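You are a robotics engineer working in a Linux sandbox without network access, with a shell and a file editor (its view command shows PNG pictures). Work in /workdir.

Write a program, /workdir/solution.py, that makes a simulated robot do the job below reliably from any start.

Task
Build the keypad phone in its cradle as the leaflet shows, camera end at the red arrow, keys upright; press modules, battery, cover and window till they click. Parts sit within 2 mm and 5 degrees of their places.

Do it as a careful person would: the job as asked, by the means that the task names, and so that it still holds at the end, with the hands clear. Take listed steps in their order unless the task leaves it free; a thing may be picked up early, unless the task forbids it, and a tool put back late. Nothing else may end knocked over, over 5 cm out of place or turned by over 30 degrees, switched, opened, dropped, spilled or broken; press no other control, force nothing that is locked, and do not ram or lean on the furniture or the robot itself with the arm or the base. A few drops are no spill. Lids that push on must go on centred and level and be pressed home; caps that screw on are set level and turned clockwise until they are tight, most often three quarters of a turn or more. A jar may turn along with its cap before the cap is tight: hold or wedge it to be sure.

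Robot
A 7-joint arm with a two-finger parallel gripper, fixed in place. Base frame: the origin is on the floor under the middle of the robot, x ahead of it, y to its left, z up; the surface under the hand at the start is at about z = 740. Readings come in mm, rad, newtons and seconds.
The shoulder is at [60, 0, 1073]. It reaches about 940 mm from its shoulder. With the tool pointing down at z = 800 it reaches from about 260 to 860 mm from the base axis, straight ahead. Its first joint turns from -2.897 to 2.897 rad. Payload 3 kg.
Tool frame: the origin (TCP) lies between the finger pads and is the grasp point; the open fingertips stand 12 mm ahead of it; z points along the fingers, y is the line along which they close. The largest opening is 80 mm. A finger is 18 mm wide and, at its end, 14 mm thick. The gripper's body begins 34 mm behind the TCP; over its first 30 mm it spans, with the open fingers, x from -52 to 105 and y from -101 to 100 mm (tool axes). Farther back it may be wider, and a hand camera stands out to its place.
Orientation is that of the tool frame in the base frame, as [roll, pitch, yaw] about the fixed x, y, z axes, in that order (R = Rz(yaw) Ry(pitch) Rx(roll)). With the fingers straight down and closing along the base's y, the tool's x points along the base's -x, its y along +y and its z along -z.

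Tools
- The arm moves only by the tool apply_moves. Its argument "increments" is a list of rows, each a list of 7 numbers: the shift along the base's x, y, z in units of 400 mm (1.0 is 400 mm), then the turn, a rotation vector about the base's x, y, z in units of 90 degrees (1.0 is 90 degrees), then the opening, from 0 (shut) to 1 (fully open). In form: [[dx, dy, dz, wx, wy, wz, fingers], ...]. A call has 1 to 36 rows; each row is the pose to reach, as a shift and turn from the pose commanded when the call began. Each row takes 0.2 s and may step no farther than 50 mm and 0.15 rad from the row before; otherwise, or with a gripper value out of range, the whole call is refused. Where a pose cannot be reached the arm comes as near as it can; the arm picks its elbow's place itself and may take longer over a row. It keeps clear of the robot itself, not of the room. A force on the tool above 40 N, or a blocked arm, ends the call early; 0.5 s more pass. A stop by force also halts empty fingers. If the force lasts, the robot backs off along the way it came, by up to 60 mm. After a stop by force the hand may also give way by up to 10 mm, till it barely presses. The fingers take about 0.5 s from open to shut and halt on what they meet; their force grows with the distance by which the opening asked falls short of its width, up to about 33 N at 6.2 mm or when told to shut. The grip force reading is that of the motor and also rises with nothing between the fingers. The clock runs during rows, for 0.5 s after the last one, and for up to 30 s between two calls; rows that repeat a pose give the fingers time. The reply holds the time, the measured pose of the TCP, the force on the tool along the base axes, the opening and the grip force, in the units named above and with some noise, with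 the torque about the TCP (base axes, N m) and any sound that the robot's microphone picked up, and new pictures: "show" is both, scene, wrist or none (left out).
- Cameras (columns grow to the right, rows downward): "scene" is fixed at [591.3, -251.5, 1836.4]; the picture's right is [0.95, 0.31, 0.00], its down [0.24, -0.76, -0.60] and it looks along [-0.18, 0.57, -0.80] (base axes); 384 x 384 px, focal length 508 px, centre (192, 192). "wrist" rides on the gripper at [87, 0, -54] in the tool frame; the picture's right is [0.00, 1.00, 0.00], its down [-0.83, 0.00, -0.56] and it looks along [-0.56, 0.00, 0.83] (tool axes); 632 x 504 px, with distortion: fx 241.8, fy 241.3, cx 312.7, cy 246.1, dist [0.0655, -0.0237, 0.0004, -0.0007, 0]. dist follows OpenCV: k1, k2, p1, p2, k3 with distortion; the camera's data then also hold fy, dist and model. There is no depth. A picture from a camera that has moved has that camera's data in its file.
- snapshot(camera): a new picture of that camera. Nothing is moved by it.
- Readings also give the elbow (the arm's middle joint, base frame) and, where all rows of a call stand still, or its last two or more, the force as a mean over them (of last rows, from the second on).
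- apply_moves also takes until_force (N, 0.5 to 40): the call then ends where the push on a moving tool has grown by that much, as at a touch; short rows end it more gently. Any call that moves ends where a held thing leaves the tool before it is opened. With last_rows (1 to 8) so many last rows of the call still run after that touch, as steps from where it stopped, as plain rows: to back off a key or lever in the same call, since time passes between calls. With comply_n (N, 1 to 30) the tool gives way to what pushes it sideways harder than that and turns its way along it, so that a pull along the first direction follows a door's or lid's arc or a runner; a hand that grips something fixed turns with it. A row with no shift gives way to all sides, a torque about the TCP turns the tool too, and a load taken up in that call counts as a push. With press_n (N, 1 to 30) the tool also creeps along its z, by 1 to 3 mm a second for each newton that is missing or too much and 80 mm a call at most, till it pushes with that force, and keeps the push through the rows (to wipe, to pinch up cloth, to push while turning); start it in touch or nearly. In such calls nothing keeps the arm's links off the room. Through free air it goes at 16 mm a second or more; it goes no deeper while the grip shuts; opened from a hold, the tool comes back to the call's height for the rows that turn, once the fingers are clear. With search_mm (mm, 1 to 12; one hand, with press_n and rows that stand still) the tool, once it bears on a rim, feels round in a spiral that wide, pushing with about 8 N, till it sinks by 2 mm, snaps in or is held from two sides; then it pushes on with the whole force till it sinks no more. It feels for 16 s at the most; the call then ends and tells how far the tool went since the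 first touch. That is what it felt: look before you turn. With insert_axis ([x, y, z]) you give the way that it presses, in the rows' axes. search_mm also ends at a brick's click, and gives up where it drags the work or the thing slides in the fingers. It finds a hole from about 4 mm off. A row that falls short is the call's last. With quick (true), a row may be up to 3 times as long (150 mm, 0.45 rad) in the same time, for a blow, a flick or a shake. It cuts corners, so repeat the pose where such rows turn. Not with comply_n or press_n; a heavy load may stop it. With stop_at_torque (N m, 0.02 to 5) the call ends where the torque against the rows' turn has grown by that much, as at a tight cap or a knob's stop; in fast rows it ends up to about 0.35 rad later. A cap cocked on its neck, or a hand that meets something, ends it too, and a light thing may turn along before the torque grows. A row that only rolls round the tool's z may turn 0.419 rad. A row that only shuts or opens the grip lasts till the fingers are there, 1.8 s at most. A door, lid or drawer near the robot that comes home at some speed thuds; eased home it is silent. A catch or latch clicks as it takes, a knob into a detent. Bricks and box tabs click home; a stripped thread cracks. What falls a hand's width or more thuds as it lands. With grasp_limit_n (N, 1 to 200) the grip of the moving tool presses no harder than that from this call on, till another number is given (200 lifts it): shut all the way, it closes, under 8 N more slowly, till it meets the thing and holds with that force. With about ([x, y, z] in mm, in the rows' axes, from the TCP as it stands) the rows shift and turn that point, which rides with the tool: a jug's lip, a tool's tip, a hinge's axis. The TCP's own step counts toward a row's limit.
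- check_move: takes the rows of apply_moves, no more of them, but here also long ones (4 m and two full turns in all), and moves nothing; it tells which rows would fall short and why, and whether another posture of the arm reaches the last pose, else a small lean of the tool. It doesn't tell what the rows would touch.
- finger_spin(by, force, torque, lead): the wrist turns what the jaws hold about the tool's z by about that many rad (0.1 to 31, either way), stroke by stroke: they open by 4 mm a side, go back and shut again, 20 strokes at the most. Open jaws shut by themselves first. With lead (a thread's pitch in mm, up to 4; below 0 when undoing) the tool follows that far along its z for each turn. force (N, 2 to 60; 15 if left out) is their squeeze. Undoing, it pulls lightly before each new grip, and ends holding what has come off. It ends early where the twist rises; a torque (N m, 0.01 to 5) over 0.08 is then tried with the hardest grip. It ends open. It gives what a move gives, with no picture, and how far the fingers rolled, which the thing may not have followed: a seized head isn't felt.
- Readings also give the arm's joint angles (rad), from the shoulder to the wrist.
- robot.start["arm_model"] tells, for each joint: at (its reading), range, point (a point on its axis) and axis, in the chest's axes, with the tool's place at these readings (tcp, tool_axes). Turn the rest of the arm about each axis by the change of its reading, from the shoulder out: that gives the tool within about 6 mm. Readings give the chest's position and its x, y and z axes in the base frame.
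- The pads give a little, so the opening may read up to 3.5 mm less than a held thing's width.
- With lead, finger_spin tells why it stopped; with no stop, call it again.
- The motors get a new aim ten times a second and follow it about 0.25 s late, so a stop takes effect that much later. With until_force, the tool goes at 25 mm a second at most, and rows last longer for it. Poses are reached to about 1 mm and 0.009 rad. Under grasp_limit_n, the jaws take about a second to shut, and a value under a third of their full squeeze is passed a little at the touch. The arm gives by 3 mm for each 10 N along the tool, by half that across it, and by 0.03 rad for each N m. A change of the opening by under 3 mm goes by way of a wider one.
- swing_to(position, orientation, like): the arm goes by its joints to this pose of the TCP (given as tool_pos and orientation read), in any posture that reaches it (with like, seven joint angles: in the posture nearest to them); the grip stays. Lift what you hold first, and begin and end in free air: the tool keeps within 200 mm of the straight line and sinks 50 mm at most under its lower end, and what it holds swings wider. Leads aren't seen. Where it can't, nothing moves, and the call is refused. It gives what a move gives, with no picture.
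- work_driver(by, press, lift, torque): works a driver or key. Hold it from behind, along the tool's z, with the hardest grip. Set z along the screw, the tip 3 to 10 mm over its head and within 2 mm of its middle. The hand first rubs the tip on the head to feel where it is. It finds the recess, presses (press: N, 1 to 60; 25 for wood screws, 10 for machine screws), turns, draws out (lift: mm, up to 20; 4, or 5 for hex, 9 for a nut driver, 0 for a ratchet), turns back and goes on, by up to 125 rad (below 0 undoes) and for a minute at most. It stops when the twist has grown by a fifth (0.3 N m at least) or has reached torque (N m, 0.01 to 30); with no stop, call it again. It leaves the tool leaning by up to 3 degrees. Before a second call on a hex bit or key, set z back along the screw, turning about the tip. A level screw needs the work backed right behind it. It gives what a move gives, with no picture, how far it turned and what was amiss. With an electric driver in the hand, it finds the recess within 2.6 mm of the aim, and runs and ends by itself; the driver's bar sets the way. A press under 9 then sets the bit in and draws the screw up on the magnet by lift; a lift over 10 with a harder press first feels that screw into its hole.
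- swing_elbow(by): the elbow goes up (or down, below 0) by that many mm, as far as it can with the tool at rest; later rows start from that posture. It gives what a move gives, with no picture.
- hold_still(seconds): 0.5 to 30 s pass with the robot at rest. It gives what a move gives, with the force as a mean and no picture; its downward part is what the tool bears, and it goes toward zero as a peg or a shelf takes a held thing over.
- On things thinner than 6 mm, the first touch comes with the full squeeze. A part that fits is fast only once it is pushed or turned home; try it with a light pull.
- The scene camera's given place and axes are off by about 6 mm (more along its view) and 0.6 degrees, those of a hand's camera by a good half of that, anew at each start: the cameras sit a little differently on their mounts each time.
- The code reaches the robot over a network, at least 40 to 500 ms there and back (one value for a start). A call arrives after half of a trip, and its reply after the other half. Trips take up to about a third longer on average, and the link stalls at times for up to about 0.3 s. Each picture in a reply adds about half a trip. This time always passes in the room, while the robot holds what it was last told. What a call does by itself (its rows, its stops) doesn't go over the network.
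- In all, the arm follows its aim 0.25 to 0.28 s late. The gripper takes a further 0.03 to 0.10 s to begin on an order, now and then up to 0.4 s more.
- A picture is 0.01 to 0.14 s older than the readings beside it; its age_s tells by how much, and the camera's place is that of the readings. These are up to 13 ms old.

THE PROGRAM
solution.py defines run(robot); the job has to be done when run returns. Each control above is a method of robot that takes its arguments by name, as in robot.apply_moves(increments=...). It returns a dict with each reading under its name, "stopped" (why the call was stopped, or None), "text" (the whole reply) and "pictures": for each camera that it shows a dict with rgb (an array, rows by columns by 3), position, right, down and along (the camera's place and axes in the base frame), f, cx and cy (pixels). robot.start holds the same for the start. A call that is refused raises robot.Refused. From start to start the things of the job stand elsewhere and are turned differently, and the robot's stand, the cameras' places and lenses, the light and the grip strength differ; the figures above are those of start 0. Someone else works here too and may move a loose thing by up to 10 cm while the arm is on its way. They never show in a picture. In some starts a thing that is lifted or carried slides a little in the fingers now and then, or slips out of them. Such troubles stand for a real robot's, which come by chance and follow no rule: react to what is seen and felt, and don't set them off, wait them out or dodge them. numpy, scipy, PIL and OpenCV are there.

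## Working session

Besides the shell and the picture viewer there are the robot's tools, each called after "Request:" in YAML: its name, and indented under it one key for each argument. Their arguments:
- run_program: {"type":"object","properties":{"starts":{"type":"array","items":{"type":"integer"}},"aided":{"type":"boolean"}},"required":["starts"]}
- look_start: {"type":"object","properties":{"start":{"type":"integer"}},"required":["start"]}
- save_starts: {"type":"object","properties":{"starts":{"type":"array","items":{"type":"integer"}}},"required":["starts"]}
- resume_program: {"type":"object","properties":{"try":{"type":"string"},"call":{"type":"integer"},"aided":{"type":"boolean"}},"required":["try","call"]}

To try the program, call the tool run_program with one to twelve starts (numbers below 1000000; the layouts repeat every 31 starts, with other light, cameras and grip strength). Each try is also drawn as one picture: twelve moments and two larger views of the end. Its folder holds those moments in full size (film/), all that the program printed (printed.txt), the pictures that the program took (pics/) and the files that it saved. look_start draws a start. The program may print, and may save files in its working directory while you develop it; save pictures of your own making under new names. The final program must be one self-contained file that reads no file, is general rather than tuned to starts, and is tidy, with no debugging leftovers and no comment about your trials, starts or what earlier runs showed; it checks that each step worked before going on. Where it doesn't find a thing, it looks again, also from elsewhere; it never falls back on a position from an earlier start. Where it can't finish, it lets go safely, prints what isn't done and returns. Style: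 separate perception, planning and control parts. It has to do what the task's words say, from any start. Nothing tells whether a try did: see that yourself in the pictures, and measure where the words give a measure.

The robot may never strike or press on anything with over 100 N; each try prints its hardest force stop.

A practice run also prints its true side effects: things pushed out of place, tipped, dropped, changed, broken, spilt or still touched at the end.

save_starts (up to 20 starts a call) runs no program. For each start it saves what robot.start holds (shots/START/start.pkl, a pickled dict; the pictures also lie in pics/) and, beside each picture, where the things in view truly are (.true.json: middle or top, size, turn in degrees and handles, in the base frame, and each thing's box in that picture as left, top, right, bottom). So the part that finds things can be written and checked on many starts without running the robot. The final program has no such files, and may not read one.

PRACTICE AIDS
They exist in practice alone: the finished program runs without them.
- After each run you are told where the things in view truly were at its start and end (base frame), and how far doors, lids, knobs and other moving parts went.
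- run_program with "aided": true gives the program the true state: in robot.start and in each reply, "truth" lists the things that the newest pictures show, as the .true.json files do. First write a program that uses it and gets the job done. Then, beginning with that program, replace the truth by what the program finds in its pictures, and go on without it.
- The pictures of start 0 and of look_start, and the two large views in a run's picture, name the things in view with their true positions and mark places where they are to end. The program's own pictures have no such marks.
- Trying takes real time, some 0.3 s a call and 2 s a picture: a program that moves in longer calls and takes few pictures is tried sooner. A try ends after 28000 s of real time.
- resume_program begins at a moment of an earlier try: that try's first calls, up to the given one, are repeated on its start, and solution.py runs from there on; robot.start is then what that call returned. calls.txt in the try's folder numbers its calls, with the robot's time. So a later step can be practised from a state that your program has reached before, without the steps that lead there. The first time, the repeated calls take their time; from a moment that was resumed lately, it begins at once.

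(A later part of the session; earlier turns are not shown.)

View /workdir/view/a.png

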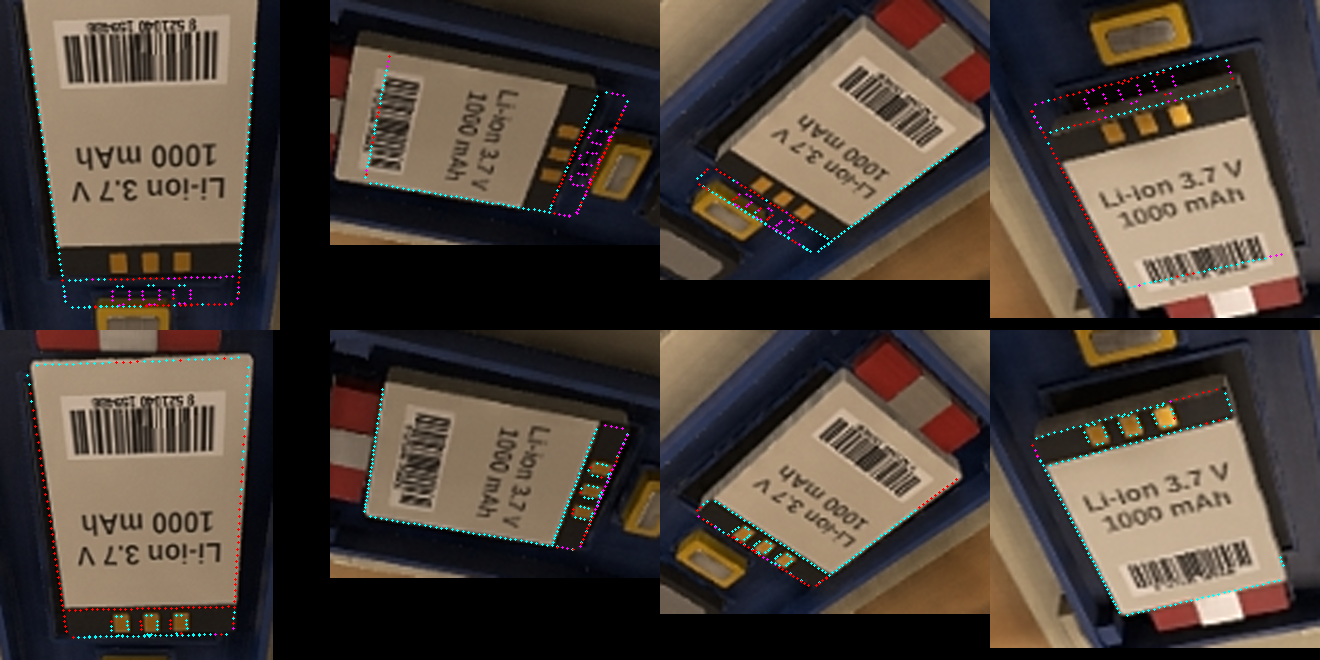

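```bash
cd /workdir; ls; wc -l src/*.py; cat src/h_job.py
```

```text
build.sh
dev
pics
runs
shots
solution.py
src
start0
stress.sh
view
  129 src/a_geometry.py
  166 src/b_models.py
  212 src/c_perception.py
  229 src/d_search.py
  255 src/e_scene.py
  270 src/f_plan.py
  137 src/g_arm.py
  386 src/h_job.py
 1784 total


# ======================================================================================
# The job
# ======================================================================================

# The part in the hand: its pose in the tool frame, and the view of it as the fingers had just shut.
Hold = namedtuple("Hold", "shape pose view")

GRIP_FORCE = 22.0

# Places to look at, to the right of and behind the cradle's middle, and how far the hand is turned for that.
SURVEY = [(-185, -60, 0), (185, -60, 0), (40, -50, deg(-60)), (-40, -50, deg(60))]
FARTHER = [(-300, 20, 0), (300, 20, 0), (-150, -170, 0), (150, -170, 0)]


def lift_of(shape, pose, seat):
    """How far the highest corner of a part's underside stands over its seat."""
    return (corners_of(shape, pose)[:, 2] - seat[2, 3]).max()


def is_seated(body, seat):
    error = offset(body.pose, seat)
    return (body.match > 0.4 and np.hypot(*error[:2]) < 1.5 and abs(error[5]) < deg(3)
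            and lift_of(body.shape, body.pose, seat) < 1.1)


def is_near(shape, pose, seat):
    error = offset(pose, seat)
    return np.hypot(*error[:2]) < 6 and abs(error[5]) < 0.3 and lift_of(shape, pose, seat) < 7


class Assembler:
    """Does the steps of the leaflet one by one, and checks each."""

    def __init__(self, robot):
        self.arm, self.start = Arm(robot), robot.start
        self.scene = self.hold = None
        self.done, self.astray, self.stuck = set(), set(), set()
        self.attempts, self.snaps_at_grasp, self.misses, self.phone_views = Counter(), Counter(), [], []

    def seat(self, step):
        return self.scene.poses[step.base] @ step.seat

    def travel(self, target, opening=None, look=False):
        """Goes up, across and down to the target, just high enough to pass over everything."""
        arm, hold = self.arm, self.hold
        points = hand_points(round(arm.gap if opening is None else opening))
        if hold:
            underside = grid_points(hold.pose, *(hold.shape.size[:2] / 2 + 4), 0.25).reshape(-1, 3)
            points = np.vstack([points, underside, box_corners(hold.shape.box(hold.pose))])
        relief = Relief(self.scene, [hold.shape] if hold else [])
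        poses = route(arm.aim, target, points, 6 if hold else 10, relief)
        across = poses[0], poses[0], *poses[3:-1:3], poses[-1], poses[-1]
        if relief.clearance(carry(target, points))[1] < 0:
            return arm.move(*across, step=25, opening=opening) and arm.move(target, step=5, until_force=4, look=look)
        return arm.move(*across, target, step=25, opening=opening, look=look)

    def look_from(self, target, opening=80):
        self.travel(target, opening, look=True)
        return self.arm.view or self.arm.look()

    # ---- finding things ------------------------------------------------------------------

    def find_cradle(self):
        """Looks down on where the scene camera points, then around that."""
        arm, camera = self.arm, self.start["pictures"]["scene"]
        table = 740.0
        middle = camera["position"] + camera["along"] * (table - camera["position"][2]) / camera["along"][2]
        for turn, nearer in product(deg([0, -18, 18, -36, 36]), (1, 0.8)):
            point = carry(level((0, 0, 0), turn), middle * (nearer, nearer, 1))
            view = arm.look(overlook(point, 360, bearing(point)), opening=80)
            arm.mount.tint = light_tint(view)
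            pose = find_cradle(view, table)
            if pose is not None:
                return flattened(pose, table), view
        return None, None

    def feel_table(self, cradle):
        """The table's height, from a touch on the cradle's plate."""
        arm, plate = self.arm, CRADLE.faces[0].z
        touch = within_reach(cradle @ fingertips_at(0, 0, plate, ACROSS))
        arm.move(raised(touch, 40), raised(touch, 14), opening=10)
        arm.move(raised(touch, -14), step=1.5, until_force=2)
        arm.glide(raised(arm.aim, -2), step=1, rest=2)
        table = arm.tool[2, 3] - TIP - plate
        arm.rise(30)
        return table

    def survey(self):
        """Finds the cradle and the parts, and calibrates the hand camera on them."""
        arm = self.arm
        cradle, first = self.find_cradle()
        if cradle is None:
            return False
        scene = self.scene = Scene(cradle)
        far = [arm.look(overlook(scene.spot(x, y), 295, scene.facing + turn)) for x, y, turn in SURVEY]
        body = Body(CRADLE, cradle, (20, 20, 3, 0.001, 0.001, 0.1))
        fit([body], [first], (3, 2))
        fit([body], [first, *far], (12, 8, 5, 3), calibrate=True)
        near = [arm.look(within_reach(body.pose @ fingertips_at(0, 0, 100, ACROSS + turn) @ frame((-55, 0, 0))))
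                for turn in deg([70, -70, 0])]
        table = self.feel_table(flattened(body.pose, body.pose[2, 3]))
        body = Body(CRADLE, body.pose, FLAT, prior=flattened(body.pose, table))
        fit([body], [first, *far], (5, 3, 2), calibrate=True)
        scene.poses[CRADLE] = flattened(body.pose, table)
        scene.map_ground([first, *far])
        parts = scene.identify([step.shape for step in STEPS],
                               [(view, scene.spot(175 * np.sign(x), -40), 240) for view, (x, _, _) in zip(far, SURVEY)])
        scene.calibrate([part for part in parts if part.rating > 0.55], [first, *far], near)
        self.phone_views = near[-1:]
        return True

    def likely_places(self, step, last):
        """Rough poses of a missing part, in groups by place: round where it was last known, then all over the table."""
        scene, shape, seat = self.scene, step.shape, self.seat(step)
        outlooks = [(last[:3, 3], 200, turn, 110) for turn in deg([0, 60])] if last is not None else []
        outlooks += [(scene.spot(x, y), 295, turn, 200) for x, y, turn in SURVEY + FARTHER]
        for point, distance, turn, radius in outlooks:
            point = np.r_[point[:2], scene.table + 9]
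            view = self.look_from(clear_of_things(overlook(point, distance, scene.facing + turn), Relief(scene)))
            found = guesses(view, shape, point, radius)
            if distance > 200:
                yield from grouped([guess for guess in found if not scene.taken(shape, guess[1])], shape)[:2]
            else:
                if apart(seat, frame(point)) < radius + 30:
                    found += [*guesses(view, shape, seat[:3, 3], 60), (0.4, seat)]
                yield from grouped(found, shape)[:3]

    def track_down(self, step, last):
        """Looks from all sides at one likely place after the other; returns the views that show the part, or None."""
        scene, shape = self.scene, step.shape
        seen, best = [], (0.5, None, None)
        for poses in self.likely_places(step, last):
            if any(apart(poses[0], pose) < 6 for pose in seen):
                continue
            seen.append(poses[0])
            scene.poses[shape] = poses[0]
            relief = Relief(scene)
            point = np.r_[poses[0][:2, 3], max(carry(poses[0], shape.face_z * UP)[2], relief.at(poses[0][:3, 3]))]
            views = [self.look_from(tool) for tool in (close_view(point, scene.facing, relief), *side_views(point, relief))]
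            del scene.poses[shape]
            body = examine(shape, poses, views, Relief(scene))
            best = max(best, (body.rating, body.pose, views), key=lambda option: option[0])
            if body.rating > 0.72:
                break
        _, pose, views = best
        if views:
            scene.note(shape, turned_like(shape, pose, self.seat(step)) if tilt_of(pose) < 1.2 else pose)
        return views

    def sight(self, step):
        """Brings the pose of a loose part up to date; returns the close views that show it, or None if it can't be found."""
        scene, shape = self.scene, step.shape
        last = scene.poses.get(shape)
        if last is not None and shape not in self.astray:
            view = self.look_from(close_view(last[:3, 3], scene.facing, Relief(scene)))
            body = recognise(shape, last, view, Relief(scene, [shape]), scene.boxes(without=[shape]))
            if body:
                scene.poses[shape] = body.pose
                return [view]
        self.astray.discard(shape)
        scene.poses.pop(shape, None)
        return self.track_down(step, last)

    def find_base(self, shape, views):
        """Brings the pose of something that parts are built onto up to date, and that of the parts clicked into it."""
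        scene = self.scene
        body = Body(shape, scene.poses[shape], (1, 1, *FLAT[2:5], 0.02))
        fit([body], views, (4, 3, 2, 1.5), scene.boxes(without=[shape, *([self.hold.shape] if self.hold else [])]))
        scene.poses[shape] = body.pose
        for step in STEPS:
            if step.base is shape and step.clicks and step.shape in self.done:
                scene.poses[step.shape] = self.seat(step)
        return body

    # ---- handling parts ------------------------------------------------------------------

    def grasp(self, shape, grip, views):
        """Takes a part that was just seen in the views; tells whether it is in the hand."""
        arm, scene = self.arm, self.scene
        pose, blockers = scene.poses[shape], scene.boxes(without=[shape])
        target = pose @ grip.pose
        hover = box_corners(shape.box(pose))[:, 2].max() + 3 - carry(target, hand_points(grip.width))[:, 2].min()
        view = self.look_from(backed_off(target, max(hover, 8)), grip.width + 2 * grip.room)
        if view.faces(pose):
            body = measure(shape, pose, [*views, view], blockers, spread=FLAT if tilt_of(pose) < 1e-3 else STEADY)
            if fit([Body(shape, body.pose, FLAT)], [view], (1.5,), blockers)[0].match < 0.35 and not self.misses:
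                self.misses.append(target)
                return False
            pose = scene.poses[shape] = body.pose
        self.misses.append(target)
        if not arm.reach_down(pose @ grip.pose):
            arm.rise()
            return False
        arm.shut(GRIP_FORCE)
        if not -7 < arm.gap - grip.width < 2.5 or arm.gap < 0.4:
            arm.let_go()
            return False
        self.misses, self.snaps_at_grasp[shape] = [], arm.snaps
        lying = offset(pose, arm.tool @ inverse(grip.pose))
        across = np.abs(grip.pose[:3, 1]) > 0.5
        lying[:3][across], lying[3:][~across] = 0, 0
        expected = arm.tool @ inverse(grip.pose) @ frame(lying[:3], lying[3:])
        spread = (*np.where(across, 1, 0.002), 1e-4, 1e-4, 0.01)
        held = fit([Body(shape, expected, spread)], [arm.view], (3, 2, 1.5), blockers)[0]
        self.hold = Hold(shape, inverse(arm.tool) @ held.pose, arm.view)
        return True

    def bring(self, target, look=False):
        """Carries the held part to the target; if it falls on the way, notes about where."""
        arm, hold, start = self.arm, self.hold, self.arm.tool
        for _ in range(2):
            arrived = self.travel(target, look=look)
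            if not arrived:
                arm.move(rest=4)
            if abs(arm.gap - hold.view.gap) > min(3, hold.view.gap / 2):
                back = (start - arm.tool)[:3, 3] * min(40 / max(apart(start, arm.tool), 1), 1)
                self.scene.poses[hold.shape] = flattened(shifted(arm.tool @ hold.pose, back), self.scene.table)
                self.astray.add(hold.shape)
                self.hold = None
                arm.rise(30)
            if arrived or not self.hold:
                break
        return arrived and bool(self.hold)

    def release(self, back=-0.4):
        self.scene.poses[self.hold.shape] = self.arm.let_go(back) @ self.hold.pose
        self.hold = None

    def lay_down(self, step):
        """Puts the held part on a free spot from which it can be taken afresh, or failing that where the hand is."""
        arm, hold = self.arm, self.hold
        spot = choose_spot(step, hold.pose, round(arm.gap), arm.tool @ hold.pose, self.seat(step),
                           self.scene, Relief(self.scene, [hold.shape]))
        if spot is not None and self.bring(raised(spot, 5)):
            arm.bear_down(2, spot[2, 3] - 4)
        elif self.hold:
            arm.move(raised(arm.aim, self.scene.table - arm.aim[2, 3]), step=2.5, until_force=2)
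        if self.hold:
            self.release(0.6)

    def insert(self, step):
        """Carries the held part to its seat and lets it down there; not if it has slid in the fingers or the way is barred."""
        arm = self.arm

        def over_seat(height):
            place = raised(self.seat(step), height)
            return tipped_into_reach(place @ inverse(self.hold.pose), place[:3, 3])

        if not self.bring(over_seat(step.entry + 6.5), look=True):
            return False
        view, (shape, before, first_view) = arm.view, self.hold
        pose = slid_pose(shape, before, first_view, view)
        moved = np.linalg.norm(corners_of(shape, pose) - corners_of(shape, before), axis=1).max()
        self.hold = Hold(shape, pose, view)
        if moved > 1.2 and self.attempts[shape] < 6:
            return False
        view.blockers.append(step.shape.box(view.tool @ pose, 0.5))
        self.find_base(step.base, [*self.phone_views, view])
        arm.settle(over_seat(step.entry), 0.2, max(step.shape.size) / 2)
        arm.bear_down(3, over_seat(-1.5)[2, 3])
        self.release()
        return True

    def inspect(self, step):
        """Looks at a part that lies at its seat, from the side and from above, and at what it is built onto."""
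        scene, shape = self.scene, step.shape
        aside = within_reach(self.seat(step) @ fingertips_at(0, 0, 16, ACROSS))
        views = [self.look_from(aside), self.look_from(close_view(self.seat(step)[:3, 3], scene.facing, Relief(scene)))]
        self.phone_views = views[1:]
        self.find_base(step.base, views)
        blockers = scene.boxes(without=[shape])
        body = max((measure(shape, pose, views, blockers, (3, 3, 2)) for pose in (scene.poses[shape], self.seat(step))),
                   key=lambda body: body.match)
        scene.poses[shape] = body.pose
        return body, views

    def push_home(self, step, rub):
        """Presses a part with the fingertips; one that lies beside its seat is first drawn there with a light push."""
        arm, seat = self.arm, self.seat(step)
        pose = self.scene.poses[step.shape]
        pad = fingertips_at(0, step.press[0], step.shape.size[2], ACROSS)
        start, end = (tipped_into_reach(flattened(p, seat[2, 3]) @ pad, seat[:3, 3]) for p in (pose, seat))
        lift, lowest = max(lift_of(step.shape, pose, seat), 1.5), end[2, 3] - 1
        self.travel(raised(start, lift + 4), opening=step.press[1])
        arm.glide(raised(start, lift + 1.5), rest=1)
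        snaps = arm.snaps
        if rub and not arm.bear_down(2.5, lowest):
            arm.glide(raised(end, arm.aim[2, 3] - end[2, 3]), step=0.8, turn=0.02, rest=2)
            if arm.snaps == snaps and arm.force[2] > 1.5:
                arm.wiggle(1.8)
        if arm.snaps == snaps:
            arm.bear_down(step.force, lowest)
        if arm.snaps > snaps:
            arm.glide(raised(arm.aim, -1.5), rest=2)
        arm.rise()

    def secure(self, step):
        """Sees to it that a part at its seat is home; tells whether it is."""
        arm, shape = self.arm, step.shape
        for pushes in range(4):
            body, views = self.inspect(step)
            seat = self.seat(step)
            near = body.match > 0.3 and is_near(shape, body.pose, seat)
            if near and (arm.snaps > self.snaps_at_grasp[shape] if step.clicks else is_seated(body, seat)):
                self.done.add(shape)
                self.scene.poses[shape] = flattened(seat if step.clicks else body.pose, seat[2, 3])
                if any(other.base is shape for other in STEPS):
                    self.find_base(shape, views)
                self.review(views)
                return True
            if pushes == 3 or not near:
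                return False
            self.push_home(step, rub=pushes > 0 or apart(body.pose, seat) > 0.7)

    def review(self, views):
        """Checks that the keypads, which only lie in their places, are still there until they are covered."""
        scene = self.scene
        for step in STEPS:
            shape = step.shape
            if shape in (CALL_KEYS, NUMBER_KEYS) and shape in self.done and COVER not in self.done:
                body = measure(shape, scene.poses[shape], views, scene.boxes(without=[shape]), (2, 2, 1))
                if not is_seated(body, self.seat(step)):
                    self.done.remove(shape)
                    self.astray.add(shape)

    def all_hold(self):
        """Whether as many clicks were heard as parts have clicked in, after taking off those that were heard to come loose."""
        return self.arm.snaps - self.arm.pops >= sum(step.clicks for step in STEPS if step.shape in self.done)

    def press_again(self):
        """While a part has come loose, presses those that lie open, the latest first."""
        above = []
        for step in (step for step in reversed(STEPS) if step.shape in self.done):
            hidden = any(covers(shape, self.scene.poses[shape], self.seat(step)[:3, 3]) for shape in above)
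            if step.clicks and not hidden and not self.all_hold():
                self.push_home(step, rub=False)
            above.append(step.shape)

    def attempt(self, step):
        """One go at a step, from wherever its part lies now; False if that can't be found."""
        scene, shape = self.scene, step.shape
        self.attempts[shape] += 1
        views = self.sight(step)
        if views is None:
            return False
        pose, seat = scene.poses[shape], self.seat(step)
        if shape is COVER and self.attempts[shape] > 1 and apart(pose, seat) > 110:
            self.review([self.look_from(close_view(seat[:3, 3], scene.facing, Relief(scene)))])
            if not self.done >= {CALL_KEYS, NUMBER_KEYS}:
                return True
        if shape in self.stuck or not is_near(shape, pose, seat):
            grip, fitting = choose_grip(step, pose, seat, Relief(scene, [shape]), self.misses)
            if not self.grasp(shape, grip, views):
                self.astray.add(shape)
                return True
            self.stuck.discard(shape)
            if not (fitting and self.insert(step)):
                if self.hold:
                    self.lay_down(step)
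                return True
        if not self.secure(step):
            self.stuck.add(shape)
            self.astray.add(shape)
        return True

    def build(self):
        """Returns what is left undone."""
        going = self.survey()
        while going and len(self.done) < len(STEPS):
            step = next(step for step in STEPS if step.shape not in self.done)
            going = self.attempts[step.shape] < 12 and self.attempt(step)
            self.press_again()
        return [step.shape.name for step in STEPS if step.shape not in self.done] + ["a click"] * (not self.all_hold())

    def withdraw(self):
        if self.scene:
            self.travel(downward(self.scene.spot(0, -100) + 170 * UP, self.scene.facing + np.pi), opening=80)


def run(robot):
    assembler = Assembler(robot)
    left = assembler.build()
    assembler.withdraw()
    print("Not done: " + ", ".join(left) if left else "The phone is assembled.")
```

```bash
cd /workdir; cat src/g_arm.py; cat src/f_plan.py
```

```text
# ======================================================================================
# Control
# ======================================================================================

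class Arm:
    """The robot, moved by absolute poses of its tool."""

    GIVE = 0.3              # mm by which the arm gives along the tool for each newton

    def __init__(self, robot):
        self.robot, self.mount = robot, Mount()
        self.chance = np.random.default_rng(0)
        self.bias = np.zeros(3)
        self.opening = min(robot.start["finger_gap"], 80.0)
        self.snaps = self.pops = 0
        self.read(robot.start)
        self.aim = self.tool

    def read(self, reply):
        """Takes in a reply.  The tool's pose is kept in the frame in which the hand camera's place is given."""
        self.reply, self.gap, self.view = reply, reply["finger_gap"], None
        self.joints = np.array(reply["joint angles"])
        self.force = np.array(reply.get("mean force") or reply["contact_force"], float)
        text = reply.get("text") or ""
        heard = " ".join(line for line in text.splitlines() if line.startswith("heard"))
        self.snaps += heard.count("snap") + heard.count("click")
        self.pops += heard.count("pop")
        self.halted = bool(reply.get("stopped")) or "out of reach" in text
        picture = (reply.get("pictures") or {}).get("wrist")
        if picture is None:
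            self.tool = frame(reply["tool_pos"] + self.bias, Rotation.from_euler("xyz", reply["orientation"]).as_matrix())
        else:
            self.view = View(picture, self.gap, self.mount)
            self.tool, self.bias = self.view.tool, self.view.tool[:3, 3] - reply["tool_pos"]

    def rows_to(self, poses):
        return [[*((pose[:3, 3] - self.aim[:3, 3]) / 400).tolist(),
                 *(turn_of(pose[:3, :3] @ self.aim[:3, :3].T) / (np.pi / 2)).tolist(),
                 float(np.clip(self.opening / 80, 0, 1))] for pose in poses]

    def send(self, poses, **options):
        """One call.  Rows count from the pose last commanded, which is not reported and so is followed here."""
        self.read(self.robot.apply_moves(increments=self.rows_to(poses), **options))
        loaded = np.linalg.norm(self.force) > 2.5
        if self.halted:
            self.aim = self.tool
        elif "press_n" in options:
            self.aim = raised(self.tool, -self.GIVE * self.force[2])
        elif loaded:
            self.aim = poses[-1]
        else:
            lag = offset(self.tool, poses[-1])
            lag *= 0.35 if np.linalg.norm(lag[:3]) < 2 else 1
            self.aim = poses[-1] @ frame(lag[:3], lag[3:])
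        return not self.halted

    def move(self, *waypoints, step=40.0, turn=0.13, opening=None, rest=0, look=False, **options):
        """Goes through the waypoints in straight lines; tells whether nothing halted it."""
        if opening is not None:
            self.opening = opening
        poses = interpolate([self.aim, *waypoints], step, turn) or [self.aim]
        poses += poses[-1:] * max(rest, look)
        while poses:
            batch, poses = poses[:36], poses[36:]
            if not self.send(batch, **({"show": "wrist"} if look and not poses else {}), **options):
                return False
        return True

    def glide(self, *waypoints, step=4.0, **options):
        """Like move, but with the compliant controller, whose short steps land more exactly."""
        return self.move(*waypoints, step=step, comply_n=30, **options)

    def look(self, *waypoints, **options):
        self.move(*waypoints, look=True, **options)
        if self.view is None:
            self.move(look=True)
        return self.view

    def settle(self, target, tolerance=0.2, lever=20.0, tries=10):
        """Brings the tool to rest on the target.  Tiny steps are not followed, so each try swings out and back."""
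        self.glide(target, rest=1)
        for count in range(tries):
            error = offset(self.tool, target)
            if np.hypot(*error[:2]) + lever * max(abs(error[5]) - 0.004, 0) < tolerance * (1 + count / tries):
                return True
            aim = self.aim @ frame(-error[:3] / (1.5 + count), -error[3:] / (1.5 + count))
            swing = self.chance.choice((-1, 1), 3) * self.chance.uniform(1.3, 2.5, 3)
            swing[:2] *= np.abs(self.tool[:2, 3] - target[:2, 3]) > tolerance / 2
            self.send([shifted(aim, (*swing[:2], 0)), aim], comply_n=30)
        return False

    def reach_down(self, target):
        """Lowers the open fingers round a part; tells whether they got there without meeting anything."""
        if not self.move(backed_off(target, 2), step=2.5, until_force=4):
            return False
        self.glide(target, rest=2)
        for _ in range(4):
            error = offset(self.tool, target)
            if abs(error[2]) < 0.25 and abs(error[1]) < 0.6 or self.force[2] > 2:
                break
            self.send([raised(self.aim, 2), self.aim @ frame(-error[:3] / 2)], comply_n=30)
        return abs(offset(self.tool, target)[2]) < 1

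    def bear_down(self, force, lowest):
        """Goes down in short steps until the tool pushes with the force, is as low as that, or something clicks."""
        snaps = self.snaps
        for _ in range(30):
            missing = force - self.force[2]
            if missing <= 0 or self.snaps > snaps or self.tool[2, 3] <= lowest:
                break
            stride = max(0.8, 0.25 * missing * (self.force[2] > 2))
            if not self.glide(raised(self.aim, -stride), rest=2):
                break
        return self.snaps > snaps

    def wiggle(self, radius):
        """Rubs round in a widening spiral at the same height, and comes back."""
        centre = self.aim
        self.glide(*(shifted(centre, radius * min(0.5 + k / 16, 1) * heading(k * np.pi / 4)) for k in range(16)),
                   centre, rest=2)

    def shut(self, force):
        self.move(opening=0, grasp_limit_n=force, rest=6, look=True)

    def let_go(self, back=-0.4):
        """Takes the push off what is held and comes back by so much more; then opens a little and rises clear of it."""
        if self.force[2] > 1.5:
            self.glide(raised(self.aim, self.GIVE * self.force[2] + back), rest=2)
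        self.move(opening=self.gap + 3, rest=3)
        released = self.tool
        self.rise()
        return released

    def rise(self, by=12.0):
        self.move(raised(self.aim, by), step=4)


# ======================================================================================
# Planning
# ======================================================================================

SHOULDER = np.array([60.0, 0.0, 1073.0])
TWIST_MIDDLE, TWIST_SPAN = deg(45), deg(150)

# pose: of the tool in the part's frame; width: of the part between the pads; room: left at each side
# on the way down; cost: how much worse it is than the best grip.
Grip = namedtuple("Grip", "pose width room cost")

# grips: with which the part can be fitted; entry: the height over its seat from which it is let down;
# press: where the fingertips press it, and how far apart; force: with which, at most; clicks: when home.
Step = namedtuple("Step", "shape base seat grips entry press force clicks")

ACROSS, ALONG = deg(270), deg(180)      # the tool's yaw on a part when the fingers close across or along it

LEANS = deg([-20, -10, 0, 10, 20, 32, 43])      # of the hand about its closing axis; beyond these it meets the table

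# Where the fingers can close on a part: x and y, along which of its axes, on what width, and how low in it they may go.
Pinch = namedtuple("Pinch", "x y axis width lowest")
WALLS = {SHELL: [*(Pinch(x, y, 0, 2, 5) for x in (-27, 27) for y in (-36, -18, 0, 18, 36)),
                 *(Pinch(0, y, 1, 2, 5) for y in (-61, 61))],
         BOARD: [Pinch(x, y, 0, 1.4, 2.5) for x in (-24, 24) for y in (-40, -20, -5)],
         COVER: [*(Pinch(x, y, 0, 6.4, 0) for x in (-24.8, 24.8) for y in (-40, -25, -10)),
                 *(Pinch(x, 28.5, 0, 8.7, 0) for x in (-23.65, 23.65)), Pinch(0, -59.2, 1, 5.55, 0), Pinch(0, 53.45, 1, 17.1, 0)]}


def fingertips_at(x, y, height, yaw, lean=0.0):
    """The tool pose that has the lowest edge of the fingertips at this height."""
    return downward((x, y, height + FINGER_WIDTH / 2 * abs(np.sin(lean))), yaw, lean) @ frame((0, 0, -TIP))


def fitting_grips(width, height, yaw, places=(0,)):
    return [Grip(fingertips_at(0, y, height, yaw + flip), width, room, rank / 3 + (3 - room) / 2)
            for rank, y in enumerate(places) for flip in (0, np.pi) for room in (3, 1.5)]


def pinches(shape):
    width, length, height = shape.size
    xs, ys = (np.linspace(-1, 1, 7) * max(0.38 * size, 9) for size in (width, length))
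    return [*(Pinch(0, y, 0, width, -np.inf) for y in ys), *(Pinch(x, 0, 1, length, -np.inf) for x in xs if length < 70),
            Pinch(0, 0, 2, height, -np.inf), *WALLS.get(shape, ())]


def step(shape, base, y, z, grips, entry=3.5, press=(0, 0), force=12.0, clicks=True):
    return Step(shape, base, frame((0, y, z)), grips, entry, press, force, clicks)


OFF_CENTRE = (0, -15, 15, -30, 30)
STEPS = [
    step(SHELL, CRADLE, 0, 12, fitting_grips(56, 4.5, ACROSS, OFF_CENTRE), 7.5, (0, 46), 5, clicks=False),
    step(CAMERA, SHELL, 49, 2.2, fitting_grips(12, 3, ACROSS, [-8]), press=(-8, 0)),
    step(PORT, SHELL, -53, 2.2, fitting_grips(28, 3.6, ACROSS), 5, press=(3.5, 0)),
    step(SPEAKER, SHELL, 29, 2.2, fitting_grips(15, 3.6, ALONG)),
    step(MOTOR, SHELL, 11, 2.2, fitting_grips(15, 3, ACROSS)),
    step(BATTERY, SHELL, -21, 2.2, fitting_grips(46, 3.8, ALONG)),
    step(BOARD, SHELL, 0, 7.8, fitting_grips(49.4, 2.6, ACROSS, (-5, -20, -35)), 7, (7, 0), 5, clicks=False),
    step(EARPIECE, BOARD, 53.5, 1.8, fitting_grips(6, 3, ALONG), press=(-4, 0)),
    step(DISPLAY, BOARD, 28.5, 1.8, fitting_grips(42, 3, ACROSS)),
    step(CALL_KEYS, BOARD, -2.3, 1.8, fitting_grips(42, 4, ACROSS), force=4, clicks=False),
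    step(NUMBER_KEYS, BOARD, -33.7, 1.8, fitting_grips(42, 4, ACROSS), force=4, clicks=False),
    step(COVER, SHELL, 0, 9.3, fitting_grips(56, 4, ACROSS, OFF_CENTRE), 9, (-5, 46), 25),
    step(WINDOW, COVER, 28.5, 8.6, fitting_grips(44, 0.4, ACROSS), press=(0, 16)),
]


def spare_reach(tool):
    """How much farther the arm could stretch at this pose of the tool."""
    wrist = carry(tool, (0, 0, -207)) - SHOULDER
    along = wrist @ tool[:3, 2]
    return 712 - np.hypot(along, np.sqrt(wrist @ wrist - along ** 2) - 88)


def outward(tool):
    return bearing(tool[:3, 3] - SHOULDER)


def within_reach(tool):
    """The pose, drawn in towards the shoulder as far as needed."""
    while spare_reach(tool) < 0:
        tool = shifted(tool, -2 * heading(outward(tool)))
    return tool


def tipped_into_reach(tool, pivot):
    """The pose, tipped about the pivot by the few degrees that the arm may need at the end of its reach."""
    for angle in deg(np.arange(0, 4.6, 0.25)):
        tipped = frame(pivot, -angle * heading(outward(tool) + np.pi / 2)) @ frame(-pivot) @ tool
        if spare_reach(tipped) >= 0:
            break
    return tipped


def twist_of(tool):
    """How far the hand is turned from holding its camera towards the robot."""
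    return TWIST_MIDDLE + wrap(yaw_of(tool) - outward(tool) - np.pi - TWIST_MIDDLE)


@lru_cache(maxsize=100)
def hand_points(gap):
    """The lowest points of the fingers, the palm and the camera, in the tool frame."""
    tips = [(x, gap / 2 + y, TIP) for x in np.linspace(-9, 9, 7) for y in np.linspace(0, FINGER_THICKNESS, 8)]
    shanks = [(x, gap / 2 + y, -5) for x in (-11, 0, 11) for y in (20, 25)]
    palm = [(x, y, -34) for x in (-35, 0, 35) for y in (50, 75, 101)]
    rest = [(x, y, -34) for x in (-52, 60, 90, 125) for y in (0, 25, 50)]
    half = np.array(tips + shanks + palm + rest)
    return np.vstack([half, half * (1, -1, 1)])


def backed_off(tool, height):
    """The pose, higher by that much, on the way that keeps the pads beside what is between them."""
    way = UP - tool[2, 1] * tool[:3, 1]
    return shifted(tool, height * way / way[2])


def fault(tool, gap, relief):
    """How far a pose is from being of use: 0 if the arm reaches it and the hand is clear of everything."""
    things, clutter = relief.clearance(carry(tool, hand_points(gap)))
    twist = abs(twist_of(tool) - TWIST_MIDDLE) - TWIST_SPAN
    return max(-spare_reach(tool), 0) + 100 * max(twist, 0) + 3 * max(0.3 - things, 0) + max(-clutter, 0)


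def grip_cost(grip, pose, relief, misses):
    """misses: the poses of the tool at which it has failed to take the part."""
    tool = pose @ grip.pose
    failures = sum(apart(tool, miss) < 5 and abs(tool[:3, 1] @ miss[:3, 1]) > 0.9 for miss in misses)
    return grip.cost + 0.3 * abs(twist_of(tool)) + 10 * fault(tool, grip.width + 2 * grip.room, relief) + 4 * failures


def best_fitting_grip(step, pose, goal, relief, misses=()):
    """(cost, grip) for taking the part from its pose straight to its seat."""
    def cost(grip):
        tool = tipped_into_reach(raised(goal @ grip.pose, 10), goal[:3, 3])
        return grip_cost(grip, pose, relief, misses) + 0.3 * abs(twist_of(tool)) + 10 * fault(tool, grip.width, relief)
    return min(((cost(grip), grip) for grip in step.grips), key=lambda option: option[0])


def setting_down(shape, held, gap):
    """The tool's pose over the place where it lays a held part down, as level as the hand can get that."""
    tool = downward((0, 0, 0), 0, np.clip(np.arctan2(held[0, 2], -held[2, 2]), LEANS[0], LEANS[-1]))
    corners = box_corners(shape.box(tool @ held))
    ground = min(corners[:, 2].min(), carry(tool, hand_points(gap))[:, 2].min() - 0.3)
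    return inverse(level((*corners.mean(0)[:2], ground), yaw_of(tool @ held))) @ tool


def pad_area(shape, grip, axis):
    """With how much of a pad this pose of the tool covers the part's side."""
    x, z = np.meshgrid(np.linspace(-8, 8, 9), np.linspace(-6.75, TIP - 0.25, 38))
    within = np.abs(carry(grip, np.stack([x, 0 * x, z], -1)) - shape.size[2] / 2 * UP) < shape.size / 2
    return np.sum(np.delete(within, axis, -1).all(-1))


def moving_grips(shape, pose, relief):
    """All kinds of grips with which the part can be taken as it lies, and be laid down more nearly flat."""
    for pinch, side, lean, depth, room in product(pinches(shape), (1, -1), LEANS, (0.5, 2, 4, 8), (3, 1.5)):
        closing = side * pose[:3, pinch.axis]
        if abs(closing[2]) > 0.65:
            continue
        out = np.cross(UP, closing) / np.hypot(*closing[:2])
        tool = frame(carry(pose, (pinch.x, pinch.y, shape.size[2] / 2)), np.c_[out, closing, np.cross(out, closing)])
        tool = tool @ frame(turn=(0, lean, 0)) @ frame((0, 0, depth - TIP))
        points = carry(tool, hand_points(pinch.width + 2 * room))
        sunk = max(0.5 - relief.clearance(points)[0], pinch.lowest - carry(inverse(pose), points[:56])[:, 2].min(), 0)
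        for lift in (sunk, sunk - 1.5):
            grip = inverse(pose) @ backed_off(tool, lift)
            area = pad_area(shape, grip, pinch.axis)
            if area >= 6:
                left = setting_down(shape, inverse(grip), pinch.width) @ inverse(grip)
                tilt = tilt_of(left if pinch.axis == 0 or tilt_of(pose) < 1.2 else pose)
                yield Grip(grip, pinch.width, room,
                           2 * abs(lean) + np.hypot(pinch.x, pinch.y) / 30 + 2 * np.isfinite(pinch.lowest) + (3 - room) / 2
                           + 2 * max(np.sqrt(60 / area) - 1, 0) + 8 * tilt + box_corners(shape.box(left))[:, 2].min() / 2)
                break


def choose_grip(step, pose, goal, relief, misses):
    """A grip for the part, and whether it can be fitted with that or has to be laid down somewhere else first."""
    cost, grip = best_fitting_grip(step, pose, goal, relief, misses)
    if tilt_of(pose) > (0.14 if step.shape in (SHELL, COVER) else 0.02) or covers(CRADLE, relief.scene.poses[CRADLE], pose[:3, 3]):
        cost = np.inf
    if cost > 6:
        options = [(grip_cost(other, pose, relief, misses) + 3, other) for other in moving_grips(step.shape, pose, relief)]
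        other_cost, other = min(options, key=lambda option: option[0], default=(np.inf, None))
        if other_cost < cost:
            return other, False
    return grip, cost < np.inf


def choose_spot(step, held, gap, start, goal, scene, relief):
    """The tool's pose at a free, flat place near by where the held part can be laid down and then gripped for fitting."""
    half, letting_go = step.shape.size[:2] / 2, setting_down(step.shape, held, gap)
    hull = cv2.convexHull(np.float32(np.vstack([corners_of(MAT, mat)[:, :2] for mat in scene.mats])))
    places = grid_points(frame(scene.spot(0, 0)), 420, 420, 1 / 8).reshape(-1, 3)
    places = places[[cv2.pointPolygonTest(hull, place[:2].tolist(), True) > min(half) + 5 for place in places]]
    ways = np.linalg.norm(places - start[:3, 3], axis=1) + np.linalg.norm(places - goal[:3, 3], axis=1)
    room = np.array([24, 24 if step.grips[0].width != step.shape.size[0] and half[1] < 30 else 6])
    options = []
    for turn in deg([0, 180, 90, -90]):
        lying = level((0, 0, 0), yaw_of(goal) + turn)
        bearing_points, free_points = (grid_points(lying, *size, 1 / 5).reshape(-1, 3) for size in (half + 4, half + room))
        heights = relief.at(places[:, None] + bearing_points).min(1)
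        usable = (relief.at(places[:, None] + free_points).max(1) < heights + 0.5) & (heights < scene.table + 8)
        for index in sorted(np.flatnonzero(usable), key=ways.__getitem__)[::3][:60]:
            pose = shifted(lying, (*places[index, :2], heights[index]))
            cost = (ways[index] / 100 + 10 * fault(raised(pose @ letting_go, 0.5), gap + 6, relief)
                    + min(best_fitting_grip(step, pose, goal, relief)[0], 10))
            options.append((cost, pose @ letting_go))
    return min(options, key=lambda option: option[0])[1] if options else None


def overlook(point, distance, facing):
    """A tool pose that has the point in the middle of the camera's free field, as steeply as the reach allows."""
    sighted = carry(CAMERA_SEAT, np.array([0, -0.3, 0.955]) * distance)
    for lean in deg(np.arange(18, -1, -3)):
        turn = downward((0, 0, 0), facing + np.pi, lean)
        tool = shifted(turn, point - carry(turn, sighted))
        if spare_reach(tool) > 0:
            break
    return within_reach(tool)


def close_view(point, facing, relief):
    """A tool pose with the camera close above the point, turned aside or drawn back where it has to be."""
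    options = [downward(point + height * UP, facing + np.pi + turn) @ frame((-62, 0, 0))
               for height in (42, 80) for turn in deg([0, 60, -60, 90, -90])]
    tool = min(options, key=lambda tool: fault(tool, 80, relief))
    return clear_of_things(within_reach(raised(tool, max(-spare_reach(tool), 0))), relief)


def side_views(point, relief):
    """Tool poses, over the point, from which the camera looks at it from all the sides that are free."""
    tools = [within_reach(downward(point + 45 * UP, bearing(point - SHOULDER) + np.pi + twist)) for twist in deg([-75, 45, 165])]
    return [clear for tool, clear in zip(tools, (clear_of_things(tool, relief) for tool in tools)) if clear[2, 3] < tool[2, 3] + 40]


def clear_of_things(tool, relief):
    return raised(tool, max(10 - min(relief.clearance(carry(tool, hand_points(80)))), 0))


def sweep(start, goal):
    """Poses along the straight line between two, turning the way round that the wrist allows."""
    spin = twist_of(goal) - twist_of(start) + wrap(outward(goal) - outward(start))
    tip = turn_of(level((0, 0, 0), -spin) @ goal @ inverse(start))
    shift = goal[:3, 3] - start[:3, 3]
    count = int(max(np.linalg.norm(shift) / 8, abs(spin) / 0.04, np.linalg.norm(tip) / 0.04)) + 1
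    return [frame(start[:3, 3] + k * shift, (level((0, 0, 0), k * spin) @ frame(turn=k * tip) @ start)[:3, :3])
            for k in np.linspace(0, 1, count + 1)]


def route(start, goal, points, margin, relief):
    """The poses across from over the start to over the goal, so high that the points that ride with the tool
    pass everything by the margin.  Where that is lower, the hand turns at a place nearer to the robot."""
    height = max(start[2, 3], goal[2, 3])
    start, goal = raised(start, height - start[2, 3]), raised(goal, height - goal[2, 3])
    options = []
    for retreat in (0, 70, 140):
        middle = (start[:3, 3] + goal[:3, 3]) / 2 - retreat * heading(relief.scene.facing)
        stops = [start, frame(middle, start[:3, :3]), frame(middle, goal[:3, :3]), goal] if retreat else [start, goal]
        poses = [pose for here, there in zip(stops, stops[1:]) for pose in sweep(here, there)]
        things, clutter = relief.clearance(np.array([carry(pose, points) for pose in poses]))
        lift = max(margin - things, -clutter, 0)
        strain = max(-min(map(spare_reach, poses)) - 3, 0) + 100 * any(
            abs(twist_of(pose) - TWIST_MIDDLE) > TWIST_SPAN + 0.1 for pose in poses)
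        options.append((lift + retreat / 8 + 5 * strain, [raised(pose, lift) for pose in poses]))
        if options[0][0] < 10:
            break
    return min(options, key=lambda option: option[0])[1]
```

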